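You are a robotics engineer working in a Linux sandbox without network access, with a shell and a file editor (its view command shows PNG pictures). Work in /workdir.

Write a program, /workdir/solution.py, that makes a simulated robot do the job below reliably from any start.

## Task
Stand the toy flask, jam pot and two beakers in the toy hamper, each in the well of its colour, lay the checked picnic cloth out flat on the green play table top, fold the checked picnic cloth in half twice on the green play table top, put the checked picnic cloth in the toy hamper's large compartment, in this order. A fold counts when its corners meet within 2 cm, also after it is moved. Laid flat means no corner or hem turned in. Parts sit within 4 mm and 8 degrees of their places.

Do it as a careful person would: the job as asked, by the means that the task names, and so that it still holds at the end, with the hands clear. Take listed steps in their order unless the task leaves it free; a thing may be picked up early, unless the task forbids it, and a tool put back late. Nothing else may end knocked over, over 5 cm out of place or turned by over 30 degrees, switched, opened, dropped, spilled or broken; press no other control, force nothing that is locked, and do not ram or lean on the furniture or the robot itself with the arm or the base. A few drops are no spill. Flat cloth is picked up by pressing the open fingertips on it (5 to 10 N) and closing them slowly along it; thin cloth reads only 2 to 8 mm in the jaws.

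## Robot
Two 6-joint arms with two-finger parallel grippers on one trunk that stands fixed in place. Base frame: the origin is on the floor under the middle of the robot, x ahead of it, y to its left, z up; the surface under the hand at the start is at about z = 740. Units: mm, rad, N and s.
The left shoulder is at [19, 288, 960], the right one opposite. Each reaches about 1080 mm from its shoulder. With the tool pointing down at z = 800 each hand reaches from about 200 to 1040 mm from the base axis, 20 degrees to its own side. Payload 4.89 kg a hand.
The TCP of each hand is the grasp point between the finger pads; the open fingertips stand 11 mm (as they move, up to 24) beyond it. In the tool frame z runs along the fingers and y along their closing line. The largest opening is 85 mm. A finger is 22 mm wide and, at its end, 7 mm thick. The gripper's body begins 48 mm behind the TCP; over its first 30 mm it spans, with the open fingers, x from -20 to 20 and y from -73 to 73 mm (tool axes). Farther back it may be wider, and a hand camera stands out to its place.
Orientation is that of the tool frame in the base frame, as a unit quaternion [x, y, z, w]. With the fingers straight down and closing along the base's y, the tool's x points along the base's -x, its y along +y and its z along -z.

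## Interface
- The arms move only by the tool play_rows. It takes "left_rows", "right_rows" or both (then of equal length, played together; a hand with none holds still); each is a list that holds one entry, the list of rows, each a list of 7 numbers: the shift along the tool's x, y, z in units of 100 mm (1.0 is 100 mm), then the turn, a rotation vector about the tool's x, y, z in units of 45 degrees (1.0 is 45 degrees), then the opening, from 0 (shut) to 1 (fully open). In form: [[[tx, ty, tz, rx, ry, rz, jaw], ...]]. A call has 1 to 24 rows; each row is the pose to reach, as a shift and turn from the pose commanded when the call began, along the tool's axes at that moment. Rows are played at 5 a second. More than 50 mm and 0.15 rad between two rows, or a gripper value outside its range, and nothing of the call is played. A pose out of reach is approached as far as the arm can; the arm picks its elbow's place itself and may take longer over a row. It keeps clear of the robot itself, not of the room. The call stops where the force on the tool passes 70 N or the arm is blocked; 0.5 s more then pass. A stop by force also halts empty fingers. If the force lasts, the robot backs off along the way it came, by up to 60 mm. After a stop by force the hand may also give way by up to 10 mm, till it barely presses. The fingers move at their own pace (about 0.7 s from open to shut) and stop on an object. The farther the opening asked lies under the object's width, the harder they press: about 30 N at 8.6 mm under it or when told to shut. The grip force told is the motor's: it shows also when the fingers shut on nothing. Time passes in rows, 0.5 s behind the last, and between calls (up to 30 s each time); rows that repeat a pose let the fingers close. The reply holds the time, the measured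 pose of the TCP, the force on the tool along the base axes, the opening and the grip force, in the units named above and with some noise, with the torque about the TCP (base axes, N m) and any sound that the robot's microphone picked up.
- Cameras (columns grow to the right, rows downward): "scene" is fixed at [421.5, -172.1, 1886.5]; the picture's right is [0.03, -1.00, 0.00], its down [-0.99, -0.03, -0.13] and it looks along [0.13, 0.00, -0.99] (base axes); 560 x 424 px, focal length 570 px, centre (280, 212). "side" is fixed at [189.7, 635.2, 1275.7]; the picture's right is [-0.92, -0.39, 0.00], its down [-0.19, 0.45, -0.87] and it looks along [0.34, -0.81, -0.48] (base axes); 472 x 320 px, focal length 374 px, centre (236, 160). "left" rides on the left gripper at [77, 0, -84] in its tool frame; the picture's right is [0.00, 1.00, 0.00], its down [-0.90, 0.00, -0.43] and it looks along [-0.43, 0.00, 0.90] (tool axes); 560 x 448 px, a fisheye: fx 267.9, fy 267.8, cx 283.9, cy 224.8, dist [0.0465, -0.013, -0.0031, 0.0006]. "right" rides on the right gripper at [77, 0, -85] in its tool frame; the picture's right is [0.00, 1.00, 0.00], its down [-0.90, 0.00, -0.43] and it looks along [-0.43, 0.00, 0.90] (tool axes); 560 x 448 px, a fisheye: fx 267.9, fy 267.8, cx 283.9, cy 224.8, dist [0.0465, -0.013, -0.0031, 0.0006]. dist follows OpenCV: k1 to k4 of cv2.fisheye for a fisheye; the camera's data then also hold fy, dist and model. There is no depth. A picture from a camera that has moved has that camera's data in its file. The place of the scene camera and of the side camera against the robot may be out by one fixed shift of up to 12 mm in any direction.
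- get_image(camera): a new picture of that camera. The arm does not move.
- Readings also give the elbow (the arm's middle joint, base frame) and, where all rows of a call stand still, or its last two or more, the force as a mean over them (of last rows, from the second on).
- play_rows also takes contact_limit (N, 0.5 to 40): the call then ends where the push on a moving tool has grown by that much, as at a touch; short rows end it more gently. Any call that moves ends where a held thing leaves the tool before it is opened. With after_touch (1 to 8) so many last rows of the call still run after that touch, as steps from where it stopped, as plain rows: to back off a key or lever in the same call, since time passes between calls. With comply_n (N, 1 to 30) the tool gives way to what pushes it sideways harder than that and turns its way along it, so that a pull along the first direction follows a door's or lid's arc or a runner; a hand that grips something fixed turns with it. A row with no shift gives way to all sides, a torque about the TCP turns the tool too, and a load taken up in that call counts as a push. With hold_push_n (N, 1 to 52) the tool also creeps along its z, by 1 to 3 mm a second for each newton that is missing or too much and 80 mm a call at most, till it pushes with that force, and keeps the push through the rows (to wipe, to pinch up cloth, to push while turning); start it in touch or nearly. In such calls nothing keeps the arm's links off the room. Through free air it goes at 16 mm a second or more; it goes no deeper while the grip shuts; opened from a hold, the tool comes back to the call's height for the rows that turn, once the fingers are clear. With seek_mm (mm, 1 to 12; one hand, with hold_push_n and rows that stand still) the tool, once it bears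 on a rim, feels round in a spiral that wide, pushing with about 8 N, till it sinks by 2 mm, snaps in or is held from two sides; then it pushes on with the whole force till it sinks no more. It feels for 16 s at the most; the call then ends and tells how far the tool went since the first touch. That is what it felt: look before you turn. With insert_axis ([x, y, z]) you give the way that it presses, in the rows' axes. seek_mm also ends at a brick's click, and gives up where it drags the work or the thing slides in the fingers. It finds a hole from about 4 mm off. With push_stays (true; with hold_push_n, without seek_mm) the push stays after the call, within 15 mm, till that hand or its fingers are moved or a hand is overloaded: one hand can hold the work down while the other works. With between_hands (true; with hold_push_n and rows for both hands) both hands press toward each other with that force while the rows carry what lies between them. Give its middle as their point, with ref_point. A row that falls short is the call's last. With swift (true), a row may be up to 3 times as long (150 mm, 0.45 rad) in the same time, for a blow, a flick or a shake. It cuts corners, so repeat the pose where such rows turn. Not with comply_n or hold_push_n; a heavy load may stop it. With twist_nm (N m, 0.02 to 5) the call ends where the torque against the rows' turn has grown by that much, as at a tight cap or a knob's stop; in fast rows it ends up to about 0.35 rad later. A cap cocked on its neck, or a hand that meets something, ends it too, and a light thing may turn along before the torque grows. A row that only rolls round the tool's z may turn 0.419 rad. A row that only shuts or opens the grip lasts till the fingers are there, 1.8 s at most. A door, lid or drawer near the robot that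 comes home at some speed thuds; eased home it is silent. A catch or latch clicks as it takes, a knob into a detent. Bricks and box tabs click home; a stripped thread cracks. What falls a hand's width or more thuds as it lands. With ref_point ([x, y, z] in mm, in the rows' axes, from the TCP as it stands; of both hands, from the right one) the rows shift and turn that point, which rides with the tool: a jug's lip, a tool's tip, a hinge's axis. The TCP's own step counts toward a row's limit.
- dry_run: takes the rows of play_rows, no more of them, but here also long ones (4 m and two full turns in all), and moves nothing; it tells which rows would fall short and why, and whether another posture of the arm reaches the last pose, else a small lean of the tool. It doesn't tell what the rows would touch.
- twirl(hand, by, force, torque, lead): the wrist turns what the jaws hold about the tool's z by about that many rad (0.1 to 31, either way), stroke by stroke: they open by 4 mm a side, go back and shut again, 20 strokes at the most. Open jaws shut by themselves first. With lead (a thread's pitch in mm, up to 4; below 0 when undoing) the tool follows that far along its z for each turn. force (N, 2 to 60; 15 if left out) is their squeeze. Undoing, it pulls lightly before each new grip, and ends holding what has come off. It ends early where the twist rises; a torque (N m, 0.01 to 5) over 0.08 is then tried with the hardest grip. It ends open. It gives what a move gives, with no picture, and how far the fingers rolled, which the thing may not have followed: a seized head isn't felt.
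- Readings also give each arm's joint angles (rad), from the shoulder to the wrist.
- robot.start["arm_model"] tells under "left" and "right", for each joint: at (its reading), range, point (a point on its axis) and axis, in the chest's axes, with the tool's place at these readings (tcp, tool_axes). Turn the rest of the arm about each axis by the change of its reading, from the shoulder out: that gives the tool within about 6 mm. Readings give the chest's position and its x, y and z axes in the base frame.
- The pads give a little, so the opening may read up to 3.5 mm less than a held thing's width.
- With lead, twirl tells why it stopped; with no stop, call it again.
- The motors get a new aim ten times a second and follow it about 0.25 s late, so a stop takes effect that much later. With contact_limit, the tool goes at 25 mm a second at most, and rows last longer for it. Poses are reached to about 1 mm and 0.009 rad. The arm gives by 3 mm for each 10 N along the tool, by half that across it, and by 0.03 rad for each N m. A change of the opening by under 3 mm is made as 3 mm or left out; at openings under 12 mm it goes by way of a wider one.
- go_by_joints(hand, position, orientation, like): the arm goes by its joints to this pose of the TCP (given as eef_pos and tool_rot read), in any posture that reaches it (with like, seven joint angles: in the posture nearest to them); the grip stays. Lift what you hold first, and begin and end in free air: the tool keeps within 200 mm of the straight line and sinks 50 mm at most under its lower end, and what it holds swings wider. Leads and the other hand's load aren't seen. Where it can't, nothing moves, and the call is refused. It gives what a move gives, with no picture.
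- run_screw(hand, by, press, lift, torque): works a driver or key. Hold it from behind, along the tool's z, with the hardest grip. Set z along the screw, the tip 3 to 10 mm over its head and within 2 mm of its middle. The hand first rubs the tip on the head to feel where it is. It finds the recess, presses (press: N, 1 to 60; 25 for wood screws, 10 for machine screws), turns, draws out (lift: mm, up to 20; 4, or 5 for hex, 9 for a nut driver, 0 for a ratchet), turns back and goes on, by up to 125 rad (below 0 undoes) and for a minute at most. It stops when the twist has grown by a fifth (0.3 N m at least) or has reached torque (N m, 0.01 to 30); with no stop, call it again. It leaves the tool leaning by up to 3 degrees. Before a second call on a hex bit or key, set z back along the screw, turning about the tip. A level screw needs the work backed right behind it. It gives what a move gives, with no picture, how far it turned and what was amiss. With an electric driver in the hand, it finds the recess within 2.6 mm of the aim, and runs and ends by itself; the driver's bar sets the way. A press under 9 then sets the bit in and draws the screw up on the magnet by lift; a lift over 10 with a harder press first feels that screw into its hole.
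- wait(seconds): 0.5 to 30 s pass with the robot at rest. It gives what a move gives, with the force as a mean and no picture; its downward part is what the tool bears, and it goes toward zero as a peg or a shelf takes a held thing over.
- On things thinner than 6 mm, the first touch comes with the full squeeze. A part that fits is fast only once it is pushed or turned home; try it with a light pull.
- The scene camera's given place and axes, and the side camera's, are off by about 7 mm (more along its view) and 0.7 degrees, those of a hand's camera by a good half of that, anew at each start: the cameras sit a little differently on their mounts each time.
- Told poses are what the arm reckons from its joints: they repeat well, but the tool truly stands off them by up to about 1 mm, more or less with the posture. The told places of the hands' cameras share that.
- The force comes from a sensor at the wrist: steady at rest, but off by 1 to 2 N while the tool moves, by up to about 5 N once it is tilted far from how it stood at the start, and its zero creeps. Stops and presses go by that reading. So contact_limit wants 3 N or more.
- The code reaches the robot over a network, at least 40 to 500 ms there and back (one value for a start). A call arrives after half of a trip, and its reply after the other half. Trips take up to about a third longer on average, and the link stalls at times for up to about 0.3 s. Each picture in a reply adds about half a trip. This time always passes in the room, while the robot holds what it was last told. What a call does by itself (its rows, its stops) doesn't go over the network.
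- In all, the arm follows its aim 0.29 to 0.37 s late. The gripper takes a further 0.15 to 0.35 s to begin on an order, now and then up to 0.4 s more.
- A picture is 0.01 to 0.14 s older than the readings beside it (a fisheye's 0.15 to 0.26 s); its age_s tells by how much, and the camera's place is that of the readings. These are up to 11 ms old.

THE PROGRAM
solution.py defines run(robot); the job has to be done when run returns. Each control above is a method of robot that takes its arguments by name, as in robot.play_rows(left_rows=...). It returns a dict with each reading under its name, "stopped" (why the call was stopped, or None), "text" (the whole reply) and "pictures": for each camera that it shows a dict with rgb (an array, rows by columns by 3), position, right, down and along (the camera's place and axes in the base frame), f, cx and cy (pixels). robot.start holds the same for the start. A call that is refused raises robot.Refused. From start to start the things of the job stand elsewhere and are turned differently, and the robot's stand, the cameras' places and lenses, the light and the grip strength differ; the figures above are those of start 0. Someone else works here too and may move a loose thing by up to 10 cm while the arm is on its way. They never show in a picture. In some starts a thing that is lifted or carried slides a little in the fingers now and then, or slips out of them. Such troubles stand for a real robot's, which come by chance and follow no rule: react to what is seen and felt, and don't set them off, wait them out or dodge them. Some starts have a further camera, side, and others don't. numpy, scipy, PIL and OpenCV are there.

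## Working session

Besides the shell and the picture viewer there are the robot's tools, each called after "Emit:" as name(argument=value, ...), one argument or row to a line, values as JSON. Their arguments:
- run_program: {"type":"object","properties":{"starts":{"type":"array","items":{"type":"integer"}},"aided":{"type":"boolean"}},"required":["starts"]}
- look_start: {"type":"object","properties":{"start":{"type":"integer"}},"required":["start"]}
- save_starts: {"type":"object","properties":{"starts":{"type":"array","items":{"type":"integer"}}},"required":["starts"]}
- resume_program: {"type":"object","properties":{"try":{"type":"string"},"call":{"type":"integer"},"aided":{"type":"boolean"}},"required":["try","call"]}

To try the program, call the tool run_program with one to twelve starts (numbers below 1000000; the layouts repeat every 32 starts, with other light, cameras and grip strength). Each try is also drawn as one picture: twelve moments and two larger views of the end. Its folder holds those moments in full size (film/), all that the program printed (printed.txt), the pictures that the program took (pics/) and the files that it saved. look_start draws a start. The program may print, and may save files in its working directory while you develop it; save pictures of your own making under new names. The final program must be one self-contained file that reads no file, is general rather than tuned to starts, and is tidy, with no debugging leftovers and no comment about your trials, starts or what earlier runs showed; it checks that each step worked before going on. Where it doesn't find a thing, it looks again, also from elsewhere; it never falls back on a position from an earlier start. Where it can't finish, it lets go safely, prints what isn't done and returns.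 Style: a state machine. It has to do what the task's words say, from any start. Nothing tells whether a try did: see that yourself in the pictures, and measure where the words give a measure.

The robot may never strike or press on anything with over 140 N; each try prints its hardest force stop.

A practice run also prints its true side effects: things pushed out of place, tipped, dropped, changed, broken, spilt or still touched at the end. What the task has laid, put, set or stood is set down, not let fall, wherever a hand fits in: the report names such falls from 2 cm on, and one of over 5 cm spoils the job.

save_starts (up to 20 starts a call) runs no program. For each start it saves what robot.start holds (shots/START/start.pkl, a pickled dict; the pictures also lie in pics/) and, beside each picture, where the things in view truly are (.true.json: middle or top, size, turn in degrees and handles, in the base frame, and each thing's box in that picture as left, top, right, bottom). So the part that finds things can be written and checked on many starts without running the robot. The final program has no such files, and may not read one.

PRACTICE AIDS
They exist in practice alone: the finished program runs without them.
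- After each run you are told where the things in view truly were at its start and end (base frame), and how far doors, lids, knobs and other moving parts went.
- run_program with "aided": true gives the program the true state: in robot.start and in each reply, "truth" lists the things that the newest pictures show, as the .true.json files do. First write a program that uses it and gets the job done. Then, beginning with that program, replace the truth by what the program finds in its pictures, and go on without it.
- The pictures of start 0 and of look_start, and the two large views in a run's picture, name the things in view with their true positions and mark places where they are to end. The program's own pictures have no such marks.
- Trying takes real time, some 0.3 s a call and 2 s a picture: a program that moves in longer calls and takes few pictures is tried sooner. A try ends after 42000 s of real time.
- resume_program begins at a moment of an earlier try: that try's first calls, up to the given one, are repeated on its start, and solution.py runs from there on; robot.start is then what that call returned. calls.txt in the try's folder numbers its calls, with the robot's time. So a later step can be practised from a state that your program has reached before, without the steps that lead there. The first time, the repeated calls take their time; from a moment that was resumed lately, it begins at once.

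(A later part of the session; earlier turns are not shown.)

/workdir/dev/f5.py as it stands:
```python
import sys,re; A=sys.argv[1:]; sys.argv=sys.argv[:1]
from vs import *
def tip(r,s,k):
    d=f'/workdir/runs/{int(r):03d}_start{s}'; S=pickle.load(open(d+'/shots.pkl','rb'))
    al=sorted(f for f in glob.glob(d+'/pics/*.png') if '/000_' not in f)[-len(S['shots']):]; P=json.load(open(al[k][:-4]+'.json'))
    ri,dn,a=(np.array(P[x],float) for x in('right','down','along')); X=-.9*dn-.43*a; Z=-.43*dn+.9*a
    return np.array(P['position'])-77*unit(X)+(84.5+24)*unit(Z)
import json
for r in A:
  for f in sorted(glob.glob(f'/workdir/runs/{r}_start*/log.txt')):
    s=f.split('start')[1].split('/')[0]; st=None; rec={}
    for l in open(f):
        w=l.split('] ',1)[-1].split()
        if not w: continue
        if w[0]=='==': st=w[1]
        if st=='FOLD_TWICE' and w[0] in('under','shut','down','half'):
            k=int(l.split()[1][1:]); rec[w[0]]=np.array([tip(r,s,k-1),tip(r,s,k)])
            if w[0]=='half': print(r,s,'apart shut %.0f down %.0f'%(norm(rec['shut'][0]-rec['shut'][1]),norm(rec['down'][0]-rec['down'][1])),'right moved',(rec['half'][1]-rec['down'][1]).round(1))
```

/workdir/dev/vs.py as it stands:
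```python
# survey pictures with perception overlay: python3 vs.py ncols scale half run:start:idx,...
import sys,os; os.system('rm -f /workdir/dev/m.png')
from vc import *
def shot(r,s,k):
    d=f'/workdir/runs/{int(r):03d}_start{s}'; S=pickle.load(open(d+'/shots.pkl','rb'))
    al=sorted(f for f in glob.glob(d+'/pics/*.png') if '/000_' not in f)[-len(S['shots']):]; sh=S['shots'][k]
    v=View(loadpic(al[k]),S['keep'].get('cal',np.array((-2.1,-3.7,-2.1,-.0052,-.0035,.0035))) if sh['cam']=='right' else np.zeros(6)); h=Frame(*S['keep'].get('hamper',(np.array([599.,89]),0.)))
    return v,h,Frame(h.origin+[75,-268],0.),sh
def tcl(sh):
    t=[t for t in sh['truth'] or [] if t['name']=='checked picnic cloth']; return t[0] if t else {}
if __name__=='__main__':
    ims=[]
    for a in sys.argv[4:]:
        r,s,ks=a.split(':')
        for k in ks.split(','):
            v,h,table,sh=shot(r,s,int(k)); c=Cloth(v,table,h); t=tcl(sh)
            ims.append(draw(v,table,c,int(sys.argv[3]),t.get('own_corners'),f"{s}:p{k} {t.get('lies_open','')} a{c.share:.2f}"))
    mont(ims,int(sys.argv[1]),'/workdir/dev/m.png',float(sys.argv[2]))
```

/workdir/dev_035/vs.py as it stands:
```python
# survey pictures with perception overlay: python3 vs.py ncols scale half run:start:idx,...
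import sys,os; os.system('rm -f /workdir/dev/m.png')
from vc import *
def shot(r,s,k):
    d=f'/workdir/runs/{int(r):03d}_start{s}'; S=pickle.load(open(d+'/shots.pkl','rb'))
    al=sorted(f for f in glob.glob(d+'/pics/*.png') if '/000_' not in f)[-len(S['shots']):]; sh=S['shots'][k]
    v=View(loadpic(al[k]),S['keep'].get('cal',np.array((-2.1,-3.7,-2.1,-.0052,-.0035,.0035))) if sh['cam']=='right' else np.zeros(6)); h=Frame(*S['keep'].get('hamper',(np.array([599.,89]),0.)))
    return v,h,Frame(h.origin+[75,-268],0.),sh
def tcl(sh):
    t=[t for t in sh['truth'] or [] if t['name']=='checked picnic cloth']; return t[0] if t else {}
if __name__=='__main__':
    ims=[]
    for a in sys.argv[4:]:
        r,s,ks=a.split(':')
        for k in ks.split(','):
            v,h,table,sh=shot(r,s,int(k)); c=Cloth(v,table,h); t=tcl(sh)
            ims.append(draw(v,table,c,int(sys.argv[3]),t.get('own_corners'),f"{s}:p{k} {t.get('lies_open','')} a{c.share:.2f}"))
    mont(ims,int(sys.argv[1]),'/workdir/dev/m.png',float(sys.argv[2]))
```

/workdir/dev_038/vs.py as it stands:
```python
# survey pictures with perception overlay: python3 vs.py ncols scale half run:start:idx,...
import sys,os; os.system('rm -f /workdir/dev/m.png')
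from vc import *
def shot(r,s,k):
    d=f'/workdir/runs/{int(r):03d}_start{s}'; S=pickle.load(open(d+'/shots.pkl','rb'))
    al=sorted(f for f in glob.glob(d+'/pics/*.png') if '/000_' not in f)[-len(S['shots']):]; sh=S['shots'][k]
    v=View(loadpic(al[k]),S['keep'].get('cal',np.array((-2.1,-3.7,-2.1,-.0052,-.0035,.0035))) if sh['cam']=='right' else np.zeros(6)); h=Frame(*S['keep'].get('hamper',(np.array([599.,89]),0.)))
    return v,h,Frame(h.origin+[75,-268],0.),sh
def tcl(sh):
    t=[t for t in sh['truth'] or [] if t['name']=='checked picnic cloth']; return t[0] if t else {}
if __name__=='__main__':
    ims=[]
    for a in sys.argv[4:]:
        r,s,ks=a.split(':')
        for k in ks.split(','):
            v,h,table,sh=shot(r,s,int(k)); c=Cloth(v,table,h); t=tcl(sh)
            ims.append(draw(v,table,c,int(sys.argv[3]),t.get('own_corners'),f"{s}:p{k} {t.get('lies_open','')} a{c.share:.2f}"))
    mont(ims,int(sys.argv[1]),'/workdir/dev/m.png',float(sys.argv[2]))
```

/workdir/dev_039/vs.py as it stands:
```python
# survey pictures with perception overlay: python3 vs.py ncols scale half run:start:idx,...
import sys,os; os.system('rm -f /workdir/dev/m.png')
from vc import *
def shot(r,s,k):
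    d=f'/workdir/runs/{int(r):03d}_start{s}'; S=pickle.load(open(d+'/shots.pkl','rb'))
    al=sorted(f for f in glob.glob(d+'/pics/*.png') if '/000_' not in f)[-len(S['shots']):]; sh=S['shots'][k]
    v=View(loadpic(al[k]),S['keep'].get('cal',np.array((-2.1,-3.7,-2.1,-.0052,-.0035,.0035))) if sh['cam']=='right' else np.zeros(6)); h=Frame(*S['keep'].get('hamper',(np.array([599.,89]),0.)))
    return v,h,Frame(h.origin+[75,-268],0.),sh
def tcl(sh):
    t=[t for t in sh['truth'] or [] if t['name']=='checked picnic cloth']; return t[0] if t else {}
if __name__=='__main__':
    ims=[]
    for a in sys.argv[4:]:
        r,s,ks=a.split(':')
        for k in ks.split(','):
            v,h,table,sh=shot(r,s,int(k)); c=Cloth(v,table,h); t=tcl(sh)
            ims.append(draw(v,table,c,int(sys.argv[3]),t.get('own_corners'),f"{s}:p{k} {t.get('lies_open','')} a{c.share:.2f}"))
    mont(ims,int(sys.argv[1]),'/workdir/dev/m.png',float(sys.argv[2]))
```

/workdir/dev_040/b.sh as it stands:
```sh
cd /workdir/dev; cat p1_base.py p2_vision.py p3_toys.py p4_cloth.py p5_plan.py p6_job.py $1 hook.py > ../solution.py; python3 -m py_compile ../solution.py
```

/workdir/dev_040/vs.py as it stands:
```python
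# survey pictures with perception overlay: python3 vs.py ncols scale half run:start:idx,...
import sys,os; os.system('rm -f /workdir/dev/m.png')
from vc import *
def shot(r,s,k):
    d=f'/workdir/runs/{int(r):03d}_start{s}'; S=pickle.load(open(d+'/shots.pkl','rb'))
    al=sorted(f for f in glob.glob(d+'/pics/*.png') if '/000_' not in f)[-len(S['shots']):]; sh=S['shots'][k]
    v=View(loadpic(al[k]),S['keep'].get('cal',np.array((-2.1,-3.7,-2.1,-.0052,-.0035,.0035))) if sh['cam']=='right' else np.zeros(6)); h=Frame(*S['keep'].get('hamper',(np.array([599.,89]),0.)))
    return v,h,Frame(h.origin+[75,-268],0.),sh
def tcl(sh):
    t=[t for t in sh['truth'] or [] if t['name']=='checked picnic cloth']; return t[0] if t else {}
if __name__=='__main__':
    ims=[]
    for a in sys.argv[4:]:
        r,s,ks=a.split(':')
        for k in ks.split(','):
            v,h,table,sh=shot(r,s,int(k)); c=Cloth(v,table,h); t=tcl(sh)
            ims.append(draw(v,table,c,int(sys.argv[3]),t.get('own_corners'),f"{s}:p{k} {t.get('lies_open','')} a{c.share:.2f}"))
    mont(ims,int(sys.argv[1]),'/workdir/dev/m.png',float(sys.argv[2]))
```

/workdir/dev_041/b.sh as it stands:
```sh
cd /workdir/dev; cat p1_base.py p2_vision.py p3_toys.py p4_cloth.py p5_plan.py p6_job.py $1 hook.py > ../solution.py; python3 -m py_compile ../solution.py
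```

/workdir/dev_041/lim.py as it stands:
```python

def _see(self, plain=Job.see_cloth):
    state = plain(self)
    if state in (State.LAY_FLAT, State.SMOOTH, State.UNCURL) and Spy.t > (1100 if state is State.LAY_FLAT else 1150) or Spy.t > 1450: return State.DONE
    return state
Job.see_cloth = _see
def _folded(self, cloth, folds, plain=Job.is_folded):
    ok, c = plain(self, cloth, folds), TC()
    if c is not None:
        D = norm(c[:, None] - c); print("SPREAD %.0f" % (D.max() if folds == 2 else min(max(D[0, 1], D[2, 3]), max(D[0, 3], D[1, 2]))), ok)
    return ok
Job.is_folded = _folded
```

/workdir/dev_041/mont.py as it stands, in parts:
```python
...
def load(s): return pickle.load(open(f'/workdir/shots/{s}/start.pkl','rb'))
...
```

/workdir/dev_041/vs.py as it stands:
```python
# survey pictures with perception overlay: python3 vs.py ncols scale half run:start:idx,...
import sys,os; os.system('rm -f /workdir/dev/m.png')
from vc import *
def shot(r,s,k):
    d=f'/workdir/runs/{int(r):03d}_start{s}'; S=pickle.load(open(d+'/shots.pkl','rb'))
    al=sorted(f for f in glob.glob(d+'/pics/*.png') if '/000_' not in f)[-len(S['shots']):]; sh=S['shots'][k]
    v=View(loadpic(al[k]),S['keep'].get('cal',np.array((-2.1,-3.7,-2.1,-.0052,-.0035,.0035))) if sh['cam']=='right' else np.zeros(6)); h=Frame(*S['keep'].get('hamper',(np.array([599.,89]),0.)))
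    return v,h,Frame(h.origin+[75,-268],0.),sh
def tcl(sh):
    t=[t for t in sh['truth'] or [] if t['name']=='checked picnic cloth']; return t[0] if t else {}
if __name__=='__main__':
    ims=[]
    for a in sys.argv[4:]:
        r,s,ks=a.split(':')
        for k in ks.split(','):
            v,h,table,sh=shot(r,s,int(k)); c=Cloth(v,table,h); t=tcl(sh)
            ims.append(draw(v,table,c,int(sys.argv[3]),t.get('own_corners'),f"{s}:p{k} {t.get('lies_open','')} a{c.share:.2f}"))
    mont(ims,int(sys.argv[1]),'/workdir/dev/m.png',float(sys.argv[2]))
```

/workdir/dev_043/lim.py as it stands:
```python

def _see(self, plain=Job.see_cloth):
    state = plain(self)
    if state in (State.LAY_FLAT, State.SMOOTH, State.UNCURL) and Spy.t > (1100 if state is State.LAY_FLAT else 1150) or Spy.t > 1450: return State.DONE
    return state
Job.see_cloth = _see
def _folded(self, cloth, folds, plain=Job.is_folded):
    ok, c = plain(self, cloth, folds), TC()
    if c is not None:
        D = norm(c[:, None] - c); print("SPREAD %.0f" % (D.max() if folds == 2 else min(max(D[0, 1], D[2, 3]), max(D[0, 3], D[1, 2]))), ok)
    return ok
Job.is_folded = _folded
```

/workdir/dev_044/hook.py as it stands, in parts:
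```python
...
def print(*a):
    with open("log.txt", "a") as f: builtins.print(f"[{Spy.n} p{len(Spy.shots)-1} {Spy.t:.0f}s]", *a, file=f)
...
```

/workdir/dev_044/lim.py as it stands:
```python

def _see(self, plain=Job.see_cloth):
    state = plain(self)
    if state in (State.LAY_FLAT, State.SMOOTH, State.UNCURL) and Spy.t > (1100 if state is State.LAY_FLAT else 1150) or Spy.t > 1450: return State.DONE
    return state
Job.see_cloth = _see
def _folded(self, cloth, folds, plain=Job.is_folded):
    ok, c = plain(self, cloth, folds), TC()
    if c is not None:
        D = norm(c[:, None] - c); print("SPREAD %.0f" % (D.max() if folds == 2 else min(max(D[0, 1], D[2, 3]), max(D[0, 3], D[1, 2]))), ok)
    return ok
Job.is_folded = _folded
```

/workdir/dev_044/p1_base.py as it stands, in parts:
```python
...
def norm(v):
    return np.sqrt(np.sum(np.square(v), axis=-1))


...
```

```bash
cd /workdir/dev; cat hm.py hv.py; python3 f4.py 043 044 | cut -c1-200; python3 f5.py 043 044 | cut -c1-200 | head -40
```

```text
# height maps of fresh folds: python3 hm.py folds runs
import sys,re; A=sys.argv[1:]; sys.argv=sys.argv[:1]
from vs import *
def heights(self,other):
    blurred=lambda layer,width=2.5: cv2.GaussianBlur(layer,(0,0),width)
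    points, scores = Map(Frame(self.centre, 0.0), (180, 180), 2.0).points, []
    for level in self.z + np.arange(-8, 40):
        shades = (view.sample([view.red], at(points, level))[0] for view in (self.view, other))
        one, two = (shade - blurred(shade, 6) for shade in shades)
        scores.append(blurred(one * two) / np.sqrt(blurred(one * one) * blurred(two * two) + 1e-5))
    inside = pick(cv2.erode(self.mask, self.brush(2)), self.grid.cells(points)[..., ::-1]) > 0.5
    return points,np.where(inside&(np.max(scores,axis=0)>.75),np.argmax(scores,axis=0),np.nan)
F=int(A[0]); out=[]
for r in A[1:]:
  for f in sorted(glob.glob(f'/workdir/runs/{r}_start*/log.txt')):
    s=f.split('start')[1].split('/')[0]; L=open(f).read().split('\n')
    for i,l in enumerate(L):
        if ' neat %d'%F in l:
            k=int(l.split()[1][1:]); v,h,table,sh=shot(r,s,k-1); o=shot(r,s,k)[0]; table=find_near_edge(v,table); c=Cloth(v,table,h); t=tcl(sh)
            C=np.array(t['own_corners']); D=norm(C[:,None]-C); S=D.max() if F==2 else min(max(D[0,1],D[2,3]),max(D[0,3],D[1,2]))
            P,H=heights(c,o); g=Map(Frame(c.centre,0.),(180,180),1.,744); im=np.clip(v.sample([v.rgb],g.points)[0],0,255).astype(np.uint8)
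            out.append(dict(tag=f'{r}:{s}:{k-1}',S=S,b=float(l.split()[-1]),P=P,H=H,C=C,top=t['top_z']-740,box=c.box,unev=c.unevenness,im=im,centre=c.centre,outline=c.outline))
pickle.dump(out,open(f'/tmp/hm{F}.pkl','wb'))
import sys; A=sys.argv[1:]; sys.argv=sys.argv[:1]
from vs import *
F=int(A[0]); out=sorted(pickle.load(open(f'/tmp/hm{F}.pkl','rb')),key=lambda d:-d['S']); ims=[]
for d in out[:int(A[1])]:
    H=d['H']-np.nanpercentile(d['H'],15); col=cv2.applyColorMap(np.clip(np.nan_to_num(H)*14+40,0,255).astype(np.uint8),cv2.COLORMAP_TURBO)[...,::-1].copy(); col[np.isnan(H)]=0
    col=cv2.resize(col,(361,361),interpolation=0); a,b=(x[::-1,::-1].copy() for x in (d['im'],col))
    for p in d['C']: cv2.circle(a,tuple(int(180-x) for x in (p[:2]-d['centre'])[::-1]),2,(0,0,255),-1)
    im=np.vstack([a[90:270],b[90:270]]) if F==1 else np.hstack([a[85:275,85:275],b[85:275,85:275]])
    cv2.putText(im,'%s S%d b%d T%d u%d'%(d['tag'][2:],d['S'],d['b'],d['top'],d['unev']),(3,12),0,.5,(255,255,0),1); ims.append(im)
mont(ims,int(A[2]),'/workdir/dev/m.png',float(A[3]))
043 101 R p104 down   3,  3,22   1,  1,23 | half   3,  0,22   1, -1,24 | end   4, -2, 3   4, -8, 1 far [-2 -3] top 21 10.0 [0.4, -0.1, 1.3]
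043 132 R  p64 down  -3,  2,21  -4,  3,20 | half  -3, -4,22  -3, -2,21 | end   5,-11, 2  -1,-11, 8 far [  0 -11] top 15 8.2 [2.1, 1.1, 2.1]
043  94 R  p79 down   7,  7,21  -1,  4,22 | half   8,  2,22  -1, -1,23 | end   9, -3, 5   6, -6, 5 far [-1 -5] top 16 7.3 [0.7, 0.0, 2.2]
043  97 R  p58 down  -1,  2,26  -5,  4,22 | half  -1, -4,26  -5, -1,22 | end   4,-10,10   3, -8, 7 far [2 4] top 18 7.5 [-1.8, 0.1, 0.6]
043  97 R p130 down  -6, -4,22 -10, -1,19 | half  -6,-10,23  -9, -8,20 | end   1,-13, 5  -6,-10, 9 far [ 2 -6] top 15 6.7 [-1.8, 1.1, -0.3]
043  99 R  p55 down   1,  3,21  -6,  1,22 | half   2, -1,22  -6, -3,22 | end   2, -7, 8   0, -8, 5 far [-1 -2] top 14 8.3 [0.4, -1.0, 0.8]
044 160 L  p79 down   2,  2,18  -1, -4,11 | half  12, -7, 1   3, -9, 7 | end  13,-13, 1   1, -9, 6 far [  5 -20] top 22 7.3 [2.1, 0.5, 1.6]
044 160 L p131 down   4, -8,20   3, -9,20 | half  22,-21, 1  20,-18, 3 | end  22,-21, 1  20,-17, 3 far [ 2 -2] top 22 7.6 [1.2, 0.3, 1.5]
044 162 L  p81 down  -2, -5,20  -4, -3,21 | half  12,-16, 1  11,-15, 1 | end  12,-16, 1  11,-15, 1 far [0 0] top 17 7.5 [0.0, 0.5, -4.0]
044 163 R  p65 down   2,  2,21  -3, -1,22 | half   3, -7,23  -1,-10,24 | end   3,-13, 4   3,-14, 3 far [  0 -12] top 18 7.2 [0.1, -0.4, 1.9]
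044 164 R  p81 down  -1, -1,26  -4,  7,15 | half   0, -8,27  -3,  0,16 | end   7,-14, 2   1, -6, 3 far [2 0] top 23 8.2 [-0.7, 0.1, 2.4]
044 165 R  p61 down   2,  2,22  -6,  0,22 | half   3, -4,23  -5, -7,23 | end   4, -9,10   0,-11,10 far [-2 -8] top 17 7.2 [-1.2, 0.2, 1.2]
044 169 R  p65 down  -4, -1,24 -20,  4,18 | half  -3, -7,24 -19, -2,18 | end   4,-11, 7 -10, -9, 3 far [ 0 -7] top 21 6.6 [0.4, -2.7, 3.1]
044 169 R p115 down  -2, -2,26  -7, 10,14 | half  -1, -8,26  -6,  4,14 | end   1,-12, 6  -4, -2, 4 far [ 1 -8] top 22 7.9 [-0.1, -2.6, 3.1]
044 172 R  p75 down   4,  2,21  -5,  2,20 | half   6, -7,23  -4, -8,22 | end   7,-12,10   1,-11, 2 far [ 0 -3] top 18 6.8 [-0.7, -1.7, 2.2]
044 172 R p130 down  10, 10,19  -2,  4,20 | half  11,  5,20  -1,  0,21 | end  15,  0,10   5, -4, 2 far [ 0 -6] top 22 6.5 [-0.9, -2.2, 2.0]
044 182 L  p64 down  -1,  0,24   4, -5,22 | half  13,-10, 2  14,-11, 7 | end  13,-10, 3  14,-10, 7 far [ 4 -4] top 17 6.0 [-1.1, -0.2, 3.0]
044 190 R  p73 down   0,  5,21  -1,  3,22 | half   1,  0,22   0, -2,23 | end   3, -6, 6   5, -6, 1 far [ 1 -8] top 16 8.2 [1.2, 2.0, 0.8]
044 206 R  p79 down  -4, -4,19 -15,-10,22 | half  -3, -9,20 -14,-14,23 | end  -1,-13, 4  -6,-18, 1 far [  0 -10] top 13 6.8 [-2.6, -1.0, 0.7]
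043 101 apart shut 113 down 114 right moved [-0.2 -3.2  0.2]
043 132 apart shut 115 down 118 right moved [ 0.7 -6.8  0.7]
043 94 apart shut 114 down 116 right moved [ 0.5 -5.5  0.6]
043 97 apart shut 113 down 117 right moved [ 0.2 -6.4 -0. ]
043 97 apart shut 112 down 115 right moved [ 1.  -6.3  0.4]
043 99 apart shut 115 down 115 right moved [ 0.6 -5.3  0.6]
044 160 apart shut 111 down 113 right moved [ 0.5 -4.4 -0.1]
044 160 apart shut 109 down 112 right moved [ 1.7 -7.5  0.4]
044 162 apart shut 110 down 115 right moved [ 1.3 -5.8  1. ]
044 163 apart shut 109 down 111 right moved [ 0.8 -9.   1.3]
044 164 apart shut 107 down 117 right moved [ 1.1 -7.5  1. ]
044 165 apart shut 109 down 111 right moved [ 1.1 -7.8  0.3]
044 169 apart shut 113 down 115 right moved [ 0.6 -6.4 -0.1]
044 169 apart shut 113 down 117 right moved [ 1.3 -6.4  0.5]
044 172 apart shut 113 down 116 right moved [  1.2 -10.1   2. ]
044 172 apart shut 117 down 116 right moved [ 0.4 -5.1  0.2]
044 182 apart shut 111 down 115 right moved [ 1.2 -6.2  0.7]
044 190 apart shut 114 down 114 right moved [ 0.8 -5.7  1.2]
044 206 apart shut 111 down 119 right moved [ 0.7 -4.8  0.8]
```

```bash
cd /workdir/dev; ls -d ../runs/04[01]_* | head -30 | tr '\n' ' '; ls ../runs/040_start73/pics 2>/dev/null | wc -l; grep -h -B1 "neat 2" ../runs/04[01]_*/log.txt | cut -c1-200 | head -60
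```

```text
../runs/040_start110 ../runs/040_start111 ../runs/040_start61 ../runs/040_start66 ../runs/040_start68 ../runs/040_start70 ../runs/040_start72 ../runs/040_start73 ../runs/040_start76 ../runs/040_start84 ../runs/040_start89 ../runs/040_start90 ../runs/041_start100 ../runs/041_start105 ../runs/041_start108 ../runs/041_start142 ../runs/041_start143 ../runs/041_start48 ../runs/041_start62 ../runs/041_start64 ../runs/041_start67 ../runs/041_start69 ../runs/041_start88 ../runs/041_start98 276
[408 p112 1067s] SPREAD 9 True
[410 p113 1070s] neat 2 4.0
--
[234 p66 637s] SPREAD 18 True
[236 p67 640s] neat 2 6.0
--
[220 p67 518s] SPREAD 7 True
[222 p68 520s] neat 2 5.0
--
[469 p117 1201s] SPREAD 11 True
[471 p118 1203s] neat 2 5.0
--
[217 p66 486s] SPREAD 16 True
[219 p67 489s] neat 2 3.0
--
[458 p125 1065s] SPREAD 17 True
[460 p126 1067s] neat 2 4.0
--
[236 p69 548s] SPREAD 11 True
[238 p70 550s] neat 2 4.0
--
[398 p111 1033s] SPREAD 9 True
[400 p112 1036s] neat 2 4.0
--
[256 p72 690s] SPREAD 14 True
[258 p73 693s] neat 2 3.0
--
[210 p62 489s] SPREAD 12 True
[212 p63 491s] neat 2 4.0
--
[204 p63 473s] SPREAD 11 True
[206 p64 476s] neat 2 2.0
--
[450 p130 1116s] SPREAD 9 True
[452 p131 1118s] neat 2 6.0
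--
[442 p119 1088s] SPREAD 162 True
[444 p120 1091s] neat 2 9.0
--
[318 p81 796s] SPREAD 12 True
[320 p82 798s] neat 2 6.0
--
[172 p54 381s] SPREAD 6 True
[174 p55 383s] neat 2 3.0
--
[244 p71 569s] SPREAD 126 True
[246 p72 572s] neat 2 14.0
--
[447 p129 1069s] SPREAD 173 True
[449 p130 1071s] neat 2 12.0
```

```bash
cd /workdir/dev; sh b.sh lim.py; time python3 hm.py 2 040 041 043 044; cat > hf.py <<'E'
import pickle,numpy as np,cv2
out=sorted(pickle.load(open('/tmp/hm2.pkl','rb')),key=lambda d:d['S'])
for d in out:
    H,P=d['H'],d['P'][...,:2]; o=d['outline'].astype(np.float32)
    ok=~np.isnan(H); D=np.zeros(H.shape); D[ok]=[cv2.pointPolygonTest(o[::4],tuple(map(float,p)),True) for p in P[ok]]
    x=P[...,0]-d['centre'][0]
    def b(m):
        h=H[ok&m]; return np.ptp(np.percentile(h,(15,99.5))) if h.size else -1
    print(d['tag'].ljust(12),'S%3d T%2d u%2d'%(d['S'],d['top'],d['unev']),'b40 %2d b2 %2d b25 %2d far40 %2d far25 %2d'%(b(D>40),b(D>2),b(D>25),b((D>40)&(x>-10)),b((D>25)&(x>-10))),'abs',np.nanpercentile(H,(15,50,99.5)).round()-6,'mid',np.median(H[ok&(D>40)])-6, np.linalg.norm(np.roll(d['box'],1,0)-d['box'],axis=1).round())
E
python3 hf.py
```

```text
real	0m15.849s
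user	0m15.785s
sys	0m0.331s
Traceback (most recent call last):
  File "/workdir/dev/hf.py", line 5, in <module>
    ok=~np.isnan(H); D=np.zeros(H.shape); D[ok]=[cv2.pointPolygonTest(o[::4],tuple(map(float,p)),True) for p in P[ok]]
                                                 ~~~~~~~~~~~~~~~~~~~~^^^^^^^^^^^^^^^^^^^^^^^^^^^^^^^^^
cv2.error: OpenCV(4.12.0) /io/opencv/modules/imgproc/src/geometry.cpp:105: error: (-215:Assertion failed) total >= 0 && (depth == CV_32S || depth == CV_32F) in function 'pointPolygonTest'
```

```bash
cd /workdir/dev; sed -i 's/o=d\[.outline.\].astype(np.float32)/o=d["outline"][::4].astype(np.float32).copy()/; s/o\[::4\],tuple/o,tuple/' hf.py; python3 hf.py
```

```text
044:163:68   S  5 T18 u 6 b40  2 b2 15 b25 10 far40  2 far25  5 abs [ 2.  4. 17.] mid 3.0 [150. 147. 146. 149.]
041:88:54    S  6 T13 u 4 b40  3 b2  9 b25  5 far40  3 far25  3 abs [ 4.  6. 14.] mid 5.0 [153. 149. 148. 149.]
044:190:76   S  6 T16 u 4 b40  5 b2 11 b25  8 far40  4 far25  4 abs [ 4.  5. 15.] mid 4.0 [151. 150. 148. 151.]
040:72:67    S  7 T16 u 3 b40  4 b2 11 b25  6 far40  2 far25  3 abs [ 3.  4. 14.] mid 4.0 [146. 154. 149. 145.]
043:132:67   S  8 T15 u 5 b40  3 b2 11 b25  6 far40  4 far25  4 abs [ 4.  6. 15.] mid 5.0 [153. 150. 153. 151.]
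041:142:130  S  8 T16 u 4 b40  6 b2 11 b25 11 far40  4 far25  5 abs [ 3.  5. 14.] mid 4.0 [150. 150. 149. 148.]
043:101:107  S  8 T21 u 6 b40  7 b2 15 b25 11 far40  4 far25  6 abs [ 6.  9. 21.] mid 9.0 [150. 144. 153. 151.]
040:66:112   S  9 T27 u 5 b40  4 b2 22 b25 12 far40  4 far25  5 abs [ 4.  7. 26.] mid 6.0 [154. 148. 154. 138.]
040:89:111   S  9 T22 u 4 b40  4 b2 16 b25 13 far40  5 far25  6 abs [ 4.  6. 20.] mid 5.0 [149. 150. 152. 147.]
043:99:58    S 10 T14 u 5 b40  2 b2 10 b25  5 far40  2 far25  2 abs [ 3.  5. 13.] mid 3.0 [154. 153. 152. 154.]
040:84:69    S 10 T20 u 2 b40  3 b2 13 b25 10 far40  3 far25  3 abs [ 0.  2. 13.] mid 1.0 [150. 153. 147. 148.]
040:73:117   S 11 T23 u 7 b40  5 b2 17 b25  9 far40  5 far25  6 abs [ 3.  5. 20.] mid 3.0 [155. 152. 143. 154.]
041:142:63   S 11 T19 u 5 b40  2 b2 11 b25  7 far40  2 far25  4 abs [ 4.  5. 15.] mid 4.0 [150. 152. 150. 149.]
044:165:64   S 11 T17 u 7 b40  4 b2 12 b25  7 far40  3 far25  4 abs [ 3.  5. 15.] mid 3.0 [154. 151. 148. 154.]
041:62:81    S 11 T16 u 5 b40  6 b2 11 b25  8 far40  5 far25  6 abs [ 3.  5. 14.] mid 3.0 [152. 147. 147. 148.]
043:94:82    S 11 T16 u 4 b40  3 b2 12 b25  5 far40  4 far25  4 abs [ 3.  4. 15.] mid 4.0 [152. 149. 148. 153.]
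044:169:118  S 11 T22 u 5 b40  5 b2 14 b25  9 far40  4 far25  4 abs [ 5.  8. 20.] mid 9.0 [150. 147. 151. 150.]
041:105:62   S 12 T14 u 4 b40  4 b2  9 b25  6 far40  3 far25  4 abs [ 3.  4. 12.] mid 4.0 [147. 151. 148. 151.]
043:97:133   S 13 T15 u 5 b40  2 b2  9 b25  7 far40  3 far25  7 abs [ 3.  6. 12.] mid 3.0 [151. 150. 151. 150.]
041:100:72   S 14 T15 u 8 b40  3 b2 10 b25  4 far40  3 far25  4 abs [ 4.  5. 14.] mid 4.0 [150. 150. 149. 152.]
044:182:67   S 14 T17 u 6 b40  3 b2 13 b25  9 far40  2 far25  3 abs [ 3.  4. 16.] mid 3.0 [150. 150. 150. 149.]
044:169:68   S 15 T21 u 9 b40  9 b2 14 b25 12 far40  5 far25  7 abs [ 4.  7. 18.] mid 8.0 [153. 149. 153. 152.]
044:206:82   S 15 T13 u 5 b40  4 b2  8 b25  7 far40  4 far25  6 abs [ 6.  9. 14.] mid 6.0 [153. 151. 147. 152.]
040:76:66    S 16 T15 u11 b40  3 b2 11 b25  5 far40  3 far25  3 abs [ 1.  2. 12.] mid 1.0 [148. 146. 162. 152.]
044:164:84   S 16 T23 u17 b40 11 b2 17 b25 14 far40  6 far25  7 abs [ 7. 10. 24.] mid 11.0 [154. 152. 145. 156.]
040:76:125   S 17 T22 u 3 b40  4 b2 15 b25  6 far40  3 far25  7 abs [ 6.  8. 21.] mid 6.0 [152. 148. 152. 152.]
040:68:66    S 18 T17 u 6 b40  6 b2 10 b25  7 far40  6 far25  5 abs [ 6.  9. 16.] mid 7.0 [154. 147. 155. 151.]
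044:172:78   S 18 T18 u11 b40  4 b2 13 b25  8 far40  4 far25  3 abs [ 4.  6. 17.] mid 4.0 [149. 150. 155. 151.]
044:160:82   S 19 T22 u 4 b40  9 b2 17 b25 13 far40  4 far25  7 abs [ 4.  6. 21.] mid 4.0 [144. 153. 149. 151.]
044:162:84   S 20 T17 u10 b40  5 b2 15 b25 10 far40  3 far25  4 abs [ 2.  4. 17.] mid 3.0 [146. 151. 150. 155.]
044:172:133  S 22 T22 u 8 b40  8 b2 17 b25 14 far40  3 far25  4 abs [ 4.  6. 21.] mid 5.0 [151. 154. 149. 148.]
041:98:71    S125 T20 u 3 b40 14 b2 13 b25 14 far40 14 far25 15 abs [ 6. 11. 19.] mid 9.0 [155. 144. 151. 152.]
041:48:119   S162 T27 u 8 b40  9 b2 14 b25 12 far40  5 far25  4 abs [ 7. 10. 22.] mid 11.0 [150. 152. 151. 153.]
041:98:129   S173 T26 u17 b40 12 b2 16 b25 12 far40 12 far25 12 abs [ 5.  8. 21.] mid 8.0 [160. 149. 139. 158.]
```

```bash
cd /workdir/dev; python3 hm.py 1 041 043 044; cat > hf1.py <<'E'
import pickle,numpy as np,cv2
out=sorted(pickle.load(open('/tmp/hm1.pkl','rb')),key=lambda d:d['S'])
for d in out:
    H,P=d['H'],d['P'][...,:2]; o=d["outline"][::4].astype(np.float32).copy()
    ok=~np.isnan(H); D=np.zeros(H.shape); D[ok]=[cv2.pointPolygonTest(o,tuple(map(float,p)),True) for p in P[ok]]
    u=d['C'][:,:2].mean(0)-d['centre']; u/=np.linalg.norm(u); x=(P-d['centre'])@u
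    def b(m):
        h=H[ok&m]; return np.ptp(np.percentile(h,(15,99.5))) if h.size else -1
    C=d['C']; 
    print(d['tag'].ljust(12),'S%3d T%2d u%2d'%(d['S'],d['top'],d['unev']),'b2 %2d hemhalf %2d hem20 %2d'%(b(D>2),b((D>2)&(x>-15)),b((D>2)&(x>45))),'cz',(C[:,2]-740).round(), np.linalg.norm(np.roll(d['box'],1,0)-d['box'],axis=1).round())
E
python3 hf1.py
```

```text
044:162:68   S  3 T 9 u 6 b2  4 hemhalf  5 hem20  5 cz [2. 2. 1. 1.] [298. 148. 296. 147.]
041:142:49   S  4 T 8 u 6 b2  6 hemhalf  5 hem20  4 cz [2. 3. 1. 1.] [146. 302. 150. 291.]
043:140:48   S  4 T15 u10 b2 12 hemhalf  5 hem20  4 cz [1. 1. 4. 1.] [139. 297. 150. 299.]
044:190:60   S  4 T16 u 8 b2  8 hemhalf  8 hem20  7 cz [1. 1. 2. 3.] [293. 147. 299. 149.]
041:88:40    S  5 T15 u 5 b2 11 hemhalf  6 hem20  5 cz [1. 1. 2. 2.] [294. 151. 299. 150.]
043:99:42    S  5 T12 u 5 b2  7 hemhalf  6 hem20  5 cz [2. 1. 1. 2.] [152. 297. 152. 302.]
043:140:111  S  5 T11 u 7 b2  7 hemhalf  7 hem20  6 cz [4. 1. 1. 4.] [302. 149. 295. 149.]
043:130:89   S  5 T13 u 7 b2 12 hemhalf  5 hem20  4 cz [1. 1. 1. 1.] [295. 149. 296. 150.]
044:182:50   S  5 T11 u 6 b2  7 hemhalf  4 hem20  3 cz [4. 1. 1. 4.] [299. 153. 293. 146.]
043:97:45    S  6 T14 u 4 b2 10 hemhalf  8 hem20  9 cz [1. 7. 9. 4.] [299. 150. 298. 150.]
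044:163:52   S  6 T 8 u 6 b2  7 hemhalf  5 hem20  5 cz [1. 1. 1. 7.] [144. 296. 151. 293.]
043:132:51   S  7 T 9 u 4 b2  7 hemhalf  7 hem20  7 cz [6. 1. 1. 2.] [305. 149. 302. 152.]
041:69:49    S  7 T11 u 5 b2  6 hemhalf  6 hem20  5 cz [1. 1. 1. 1.] [299. 150. 297. 147.]
041:48:104   S  7 T12 u12 b2  9 hemhalf  6 hem20  5 cz [1. 1. 6. 7.] [300. 149. 302. 151.]
041:62:67    S  8 T13 u 5 b2  9 hemhalf  6 hem20  6 cz [1. 2. 1. 1.] [298. 146. 297. 152.]
044:165:48   S  8 T 9 u 5 b2  6 hemhalf  5 hem20  5 cz [9. 1. 1. 2.] [302. 149. 297. 148.]
043:101:60   S  8 T16 u 8 b2 13 hemhalf  6 hem20  5 cz [8. 1. 1. 2.] [303. 148. 292. 146.]
044:164:68   S  8 T10 u 5 b2  5 hemhalf  5 hem20  6 cz [1. 1. 7. 3.] [301. 151. 293. 148.]
041:142:116  S  8 T15 u10 b2 10 hemhalf  7 hem20  6 cz [3. 2. 2. 6.] [300. 148. 299. 149.]
041:67:112   S  8 T13 u10 b2  8 hemhalf  7 hem20  7 cz [8. 7. 1. 1.] [296. 151. 300. 146.]
044:152:55   S  9 T18 u 4 b2 15 hemhalf  7 hem20  7 cz [1. 2. 2. 1.] [147. 300. 155. 296.]
043:94:65    S  9 T11 u 5 b2  7 hemhalf  6 hem20  6 cz [1. 1. 1. 1.] [301. 150. 298. 150.]
041:67:73    S  9 T13 u 5 b2  6 hemhalf  7 hem20  6 cz [1. 2. 1. 1.] [297. 146. 297. 151.]
044:169:102  S  9 T14 u 5 b2  9 hemhalf  7 hem20  6 cz [1. 1. 4. 3.] [300. 151. 299. 152.]
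041:105:48   S  9 T13 u 6 b2  6 hemhalf  7 hem20  6 cz [ 4.  1.  1. 13.] [297. 149. 293. 151.]
043:96:104   S 10 T15 u 4 b2  7 hemhalf  5 hem20  4 cz [5. 1. 1. 1.] [148. 301. 147. 294.]
044:206:66   S 10 T11 u 6 b2  8 hemhalf  8 hem20  7 cz [1. 2. 8. 1.] [298. 150. 290. 151.]
041:98:101   S 10 T13 u 4 b2  8 hemhalf  9 hem20  8 cz [3. 3. 1. 2.] [301. 149. 296. 145.]
044:169:52   S 11 T11 u 6 b2  7 hemhalf  7 hem20  8 cz [ 4.  1.  6. 11.] [300. 150. 300. 150.]
043:101:91   S 11 T16 u 7 b2  7 hemhalf  7 hem20  7 cz [14.  1.  1.  3.] [293. 146. 303. 151.]
041:98:57    S 12 T12 u 6 b2  7 hemhalf  7 hem20  6 cz [8. 1. 1. 2.] [146. 307. 147. 290.]
044:160:118  S 12 T14 u 5 b2 12 hemhalf  6 hem20  5 cz [12.  1.  1.  4.] [300. 145. 293. 149.]
044:160:66   S 13 T16 u 9 b2 13 hemhalf  7 hem20  6 cz [12.  2.  1.  1.] [307. 149. 300. 146.]
041:100:58   S 13 T14 u 4 b2  6 hemhalf  6 hem20  8 cz [ 2.  1. 14.  3.] [147. 299. 151. 297.]
043:97:117   S 13 T16 u13 b2 12 hemhalf 10 hem20  5 cz [3. 1. 1. 2.] [302. 144. 295. 151.]
043:96:74    S 14 T12 u 5 b2  6 hemhalf  6 hem20  4 cz [ 5. 12.  1.  3.] [301. 147. 297. 146.]
043:137:62   S 14 T15 u 7 b2  8 hemhalf  5 hem20  5 cz [ 1.  1.  2. 15.] [148. 301. 152. 295.]
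041:48:62    S 15 T14 u 8 b2 11 hemhalf  6 hem20  6 cz [4. 3. 4. 1.] [300. 149. 298. 148.]
044:172:117  S 15 T15 u 9 b2 10 hemhalf  6 hem20  5 cz [ 1. 11.  7.  1.] [302. 149. 293. 151.]
044:172:62   S 16 T11 u 6 b2  7 hemhalf  4 hem20  3 cz [ 1. 11.  1.  1.] [148. 301. 152. 291.]
041:67:44    S 17 T18 u11 b2 15 hemhalf  5 hem20  5 cz [1. 1. 1. 2.] [149. 308. 149. 299.]
043:175:58   S 17 T17 u 7 b2 15 hemhalf  5 hem20  5 cz [2. 3. 1. 1.] [299. 148. 298. 144.]
041:64:44    S 17 T18 u 6 b2 12 hemhalf  8 hem20 10 cz [ 2.  1.  1. 18.] [299. 151. 298. 151.]
043:120:72   S 19 T22 u10 b2 14 hemhalf  7 hem20  6 cz [ 1.  1.  6. 22.] [146. 297. 148. 299.]
043:130:66   S 28 T22 u 7 b2 13 hemhalf  8 hem20  6 cz [3. 1. 1. 1.] [151. 299. 147. 295.]
```

```bash
cd /workdir/dev; python3 vs.py 4 0.8 240 044:152:55,61,65,70,75,79,83,87,91,96,101,106
```

```text
(no output)
```

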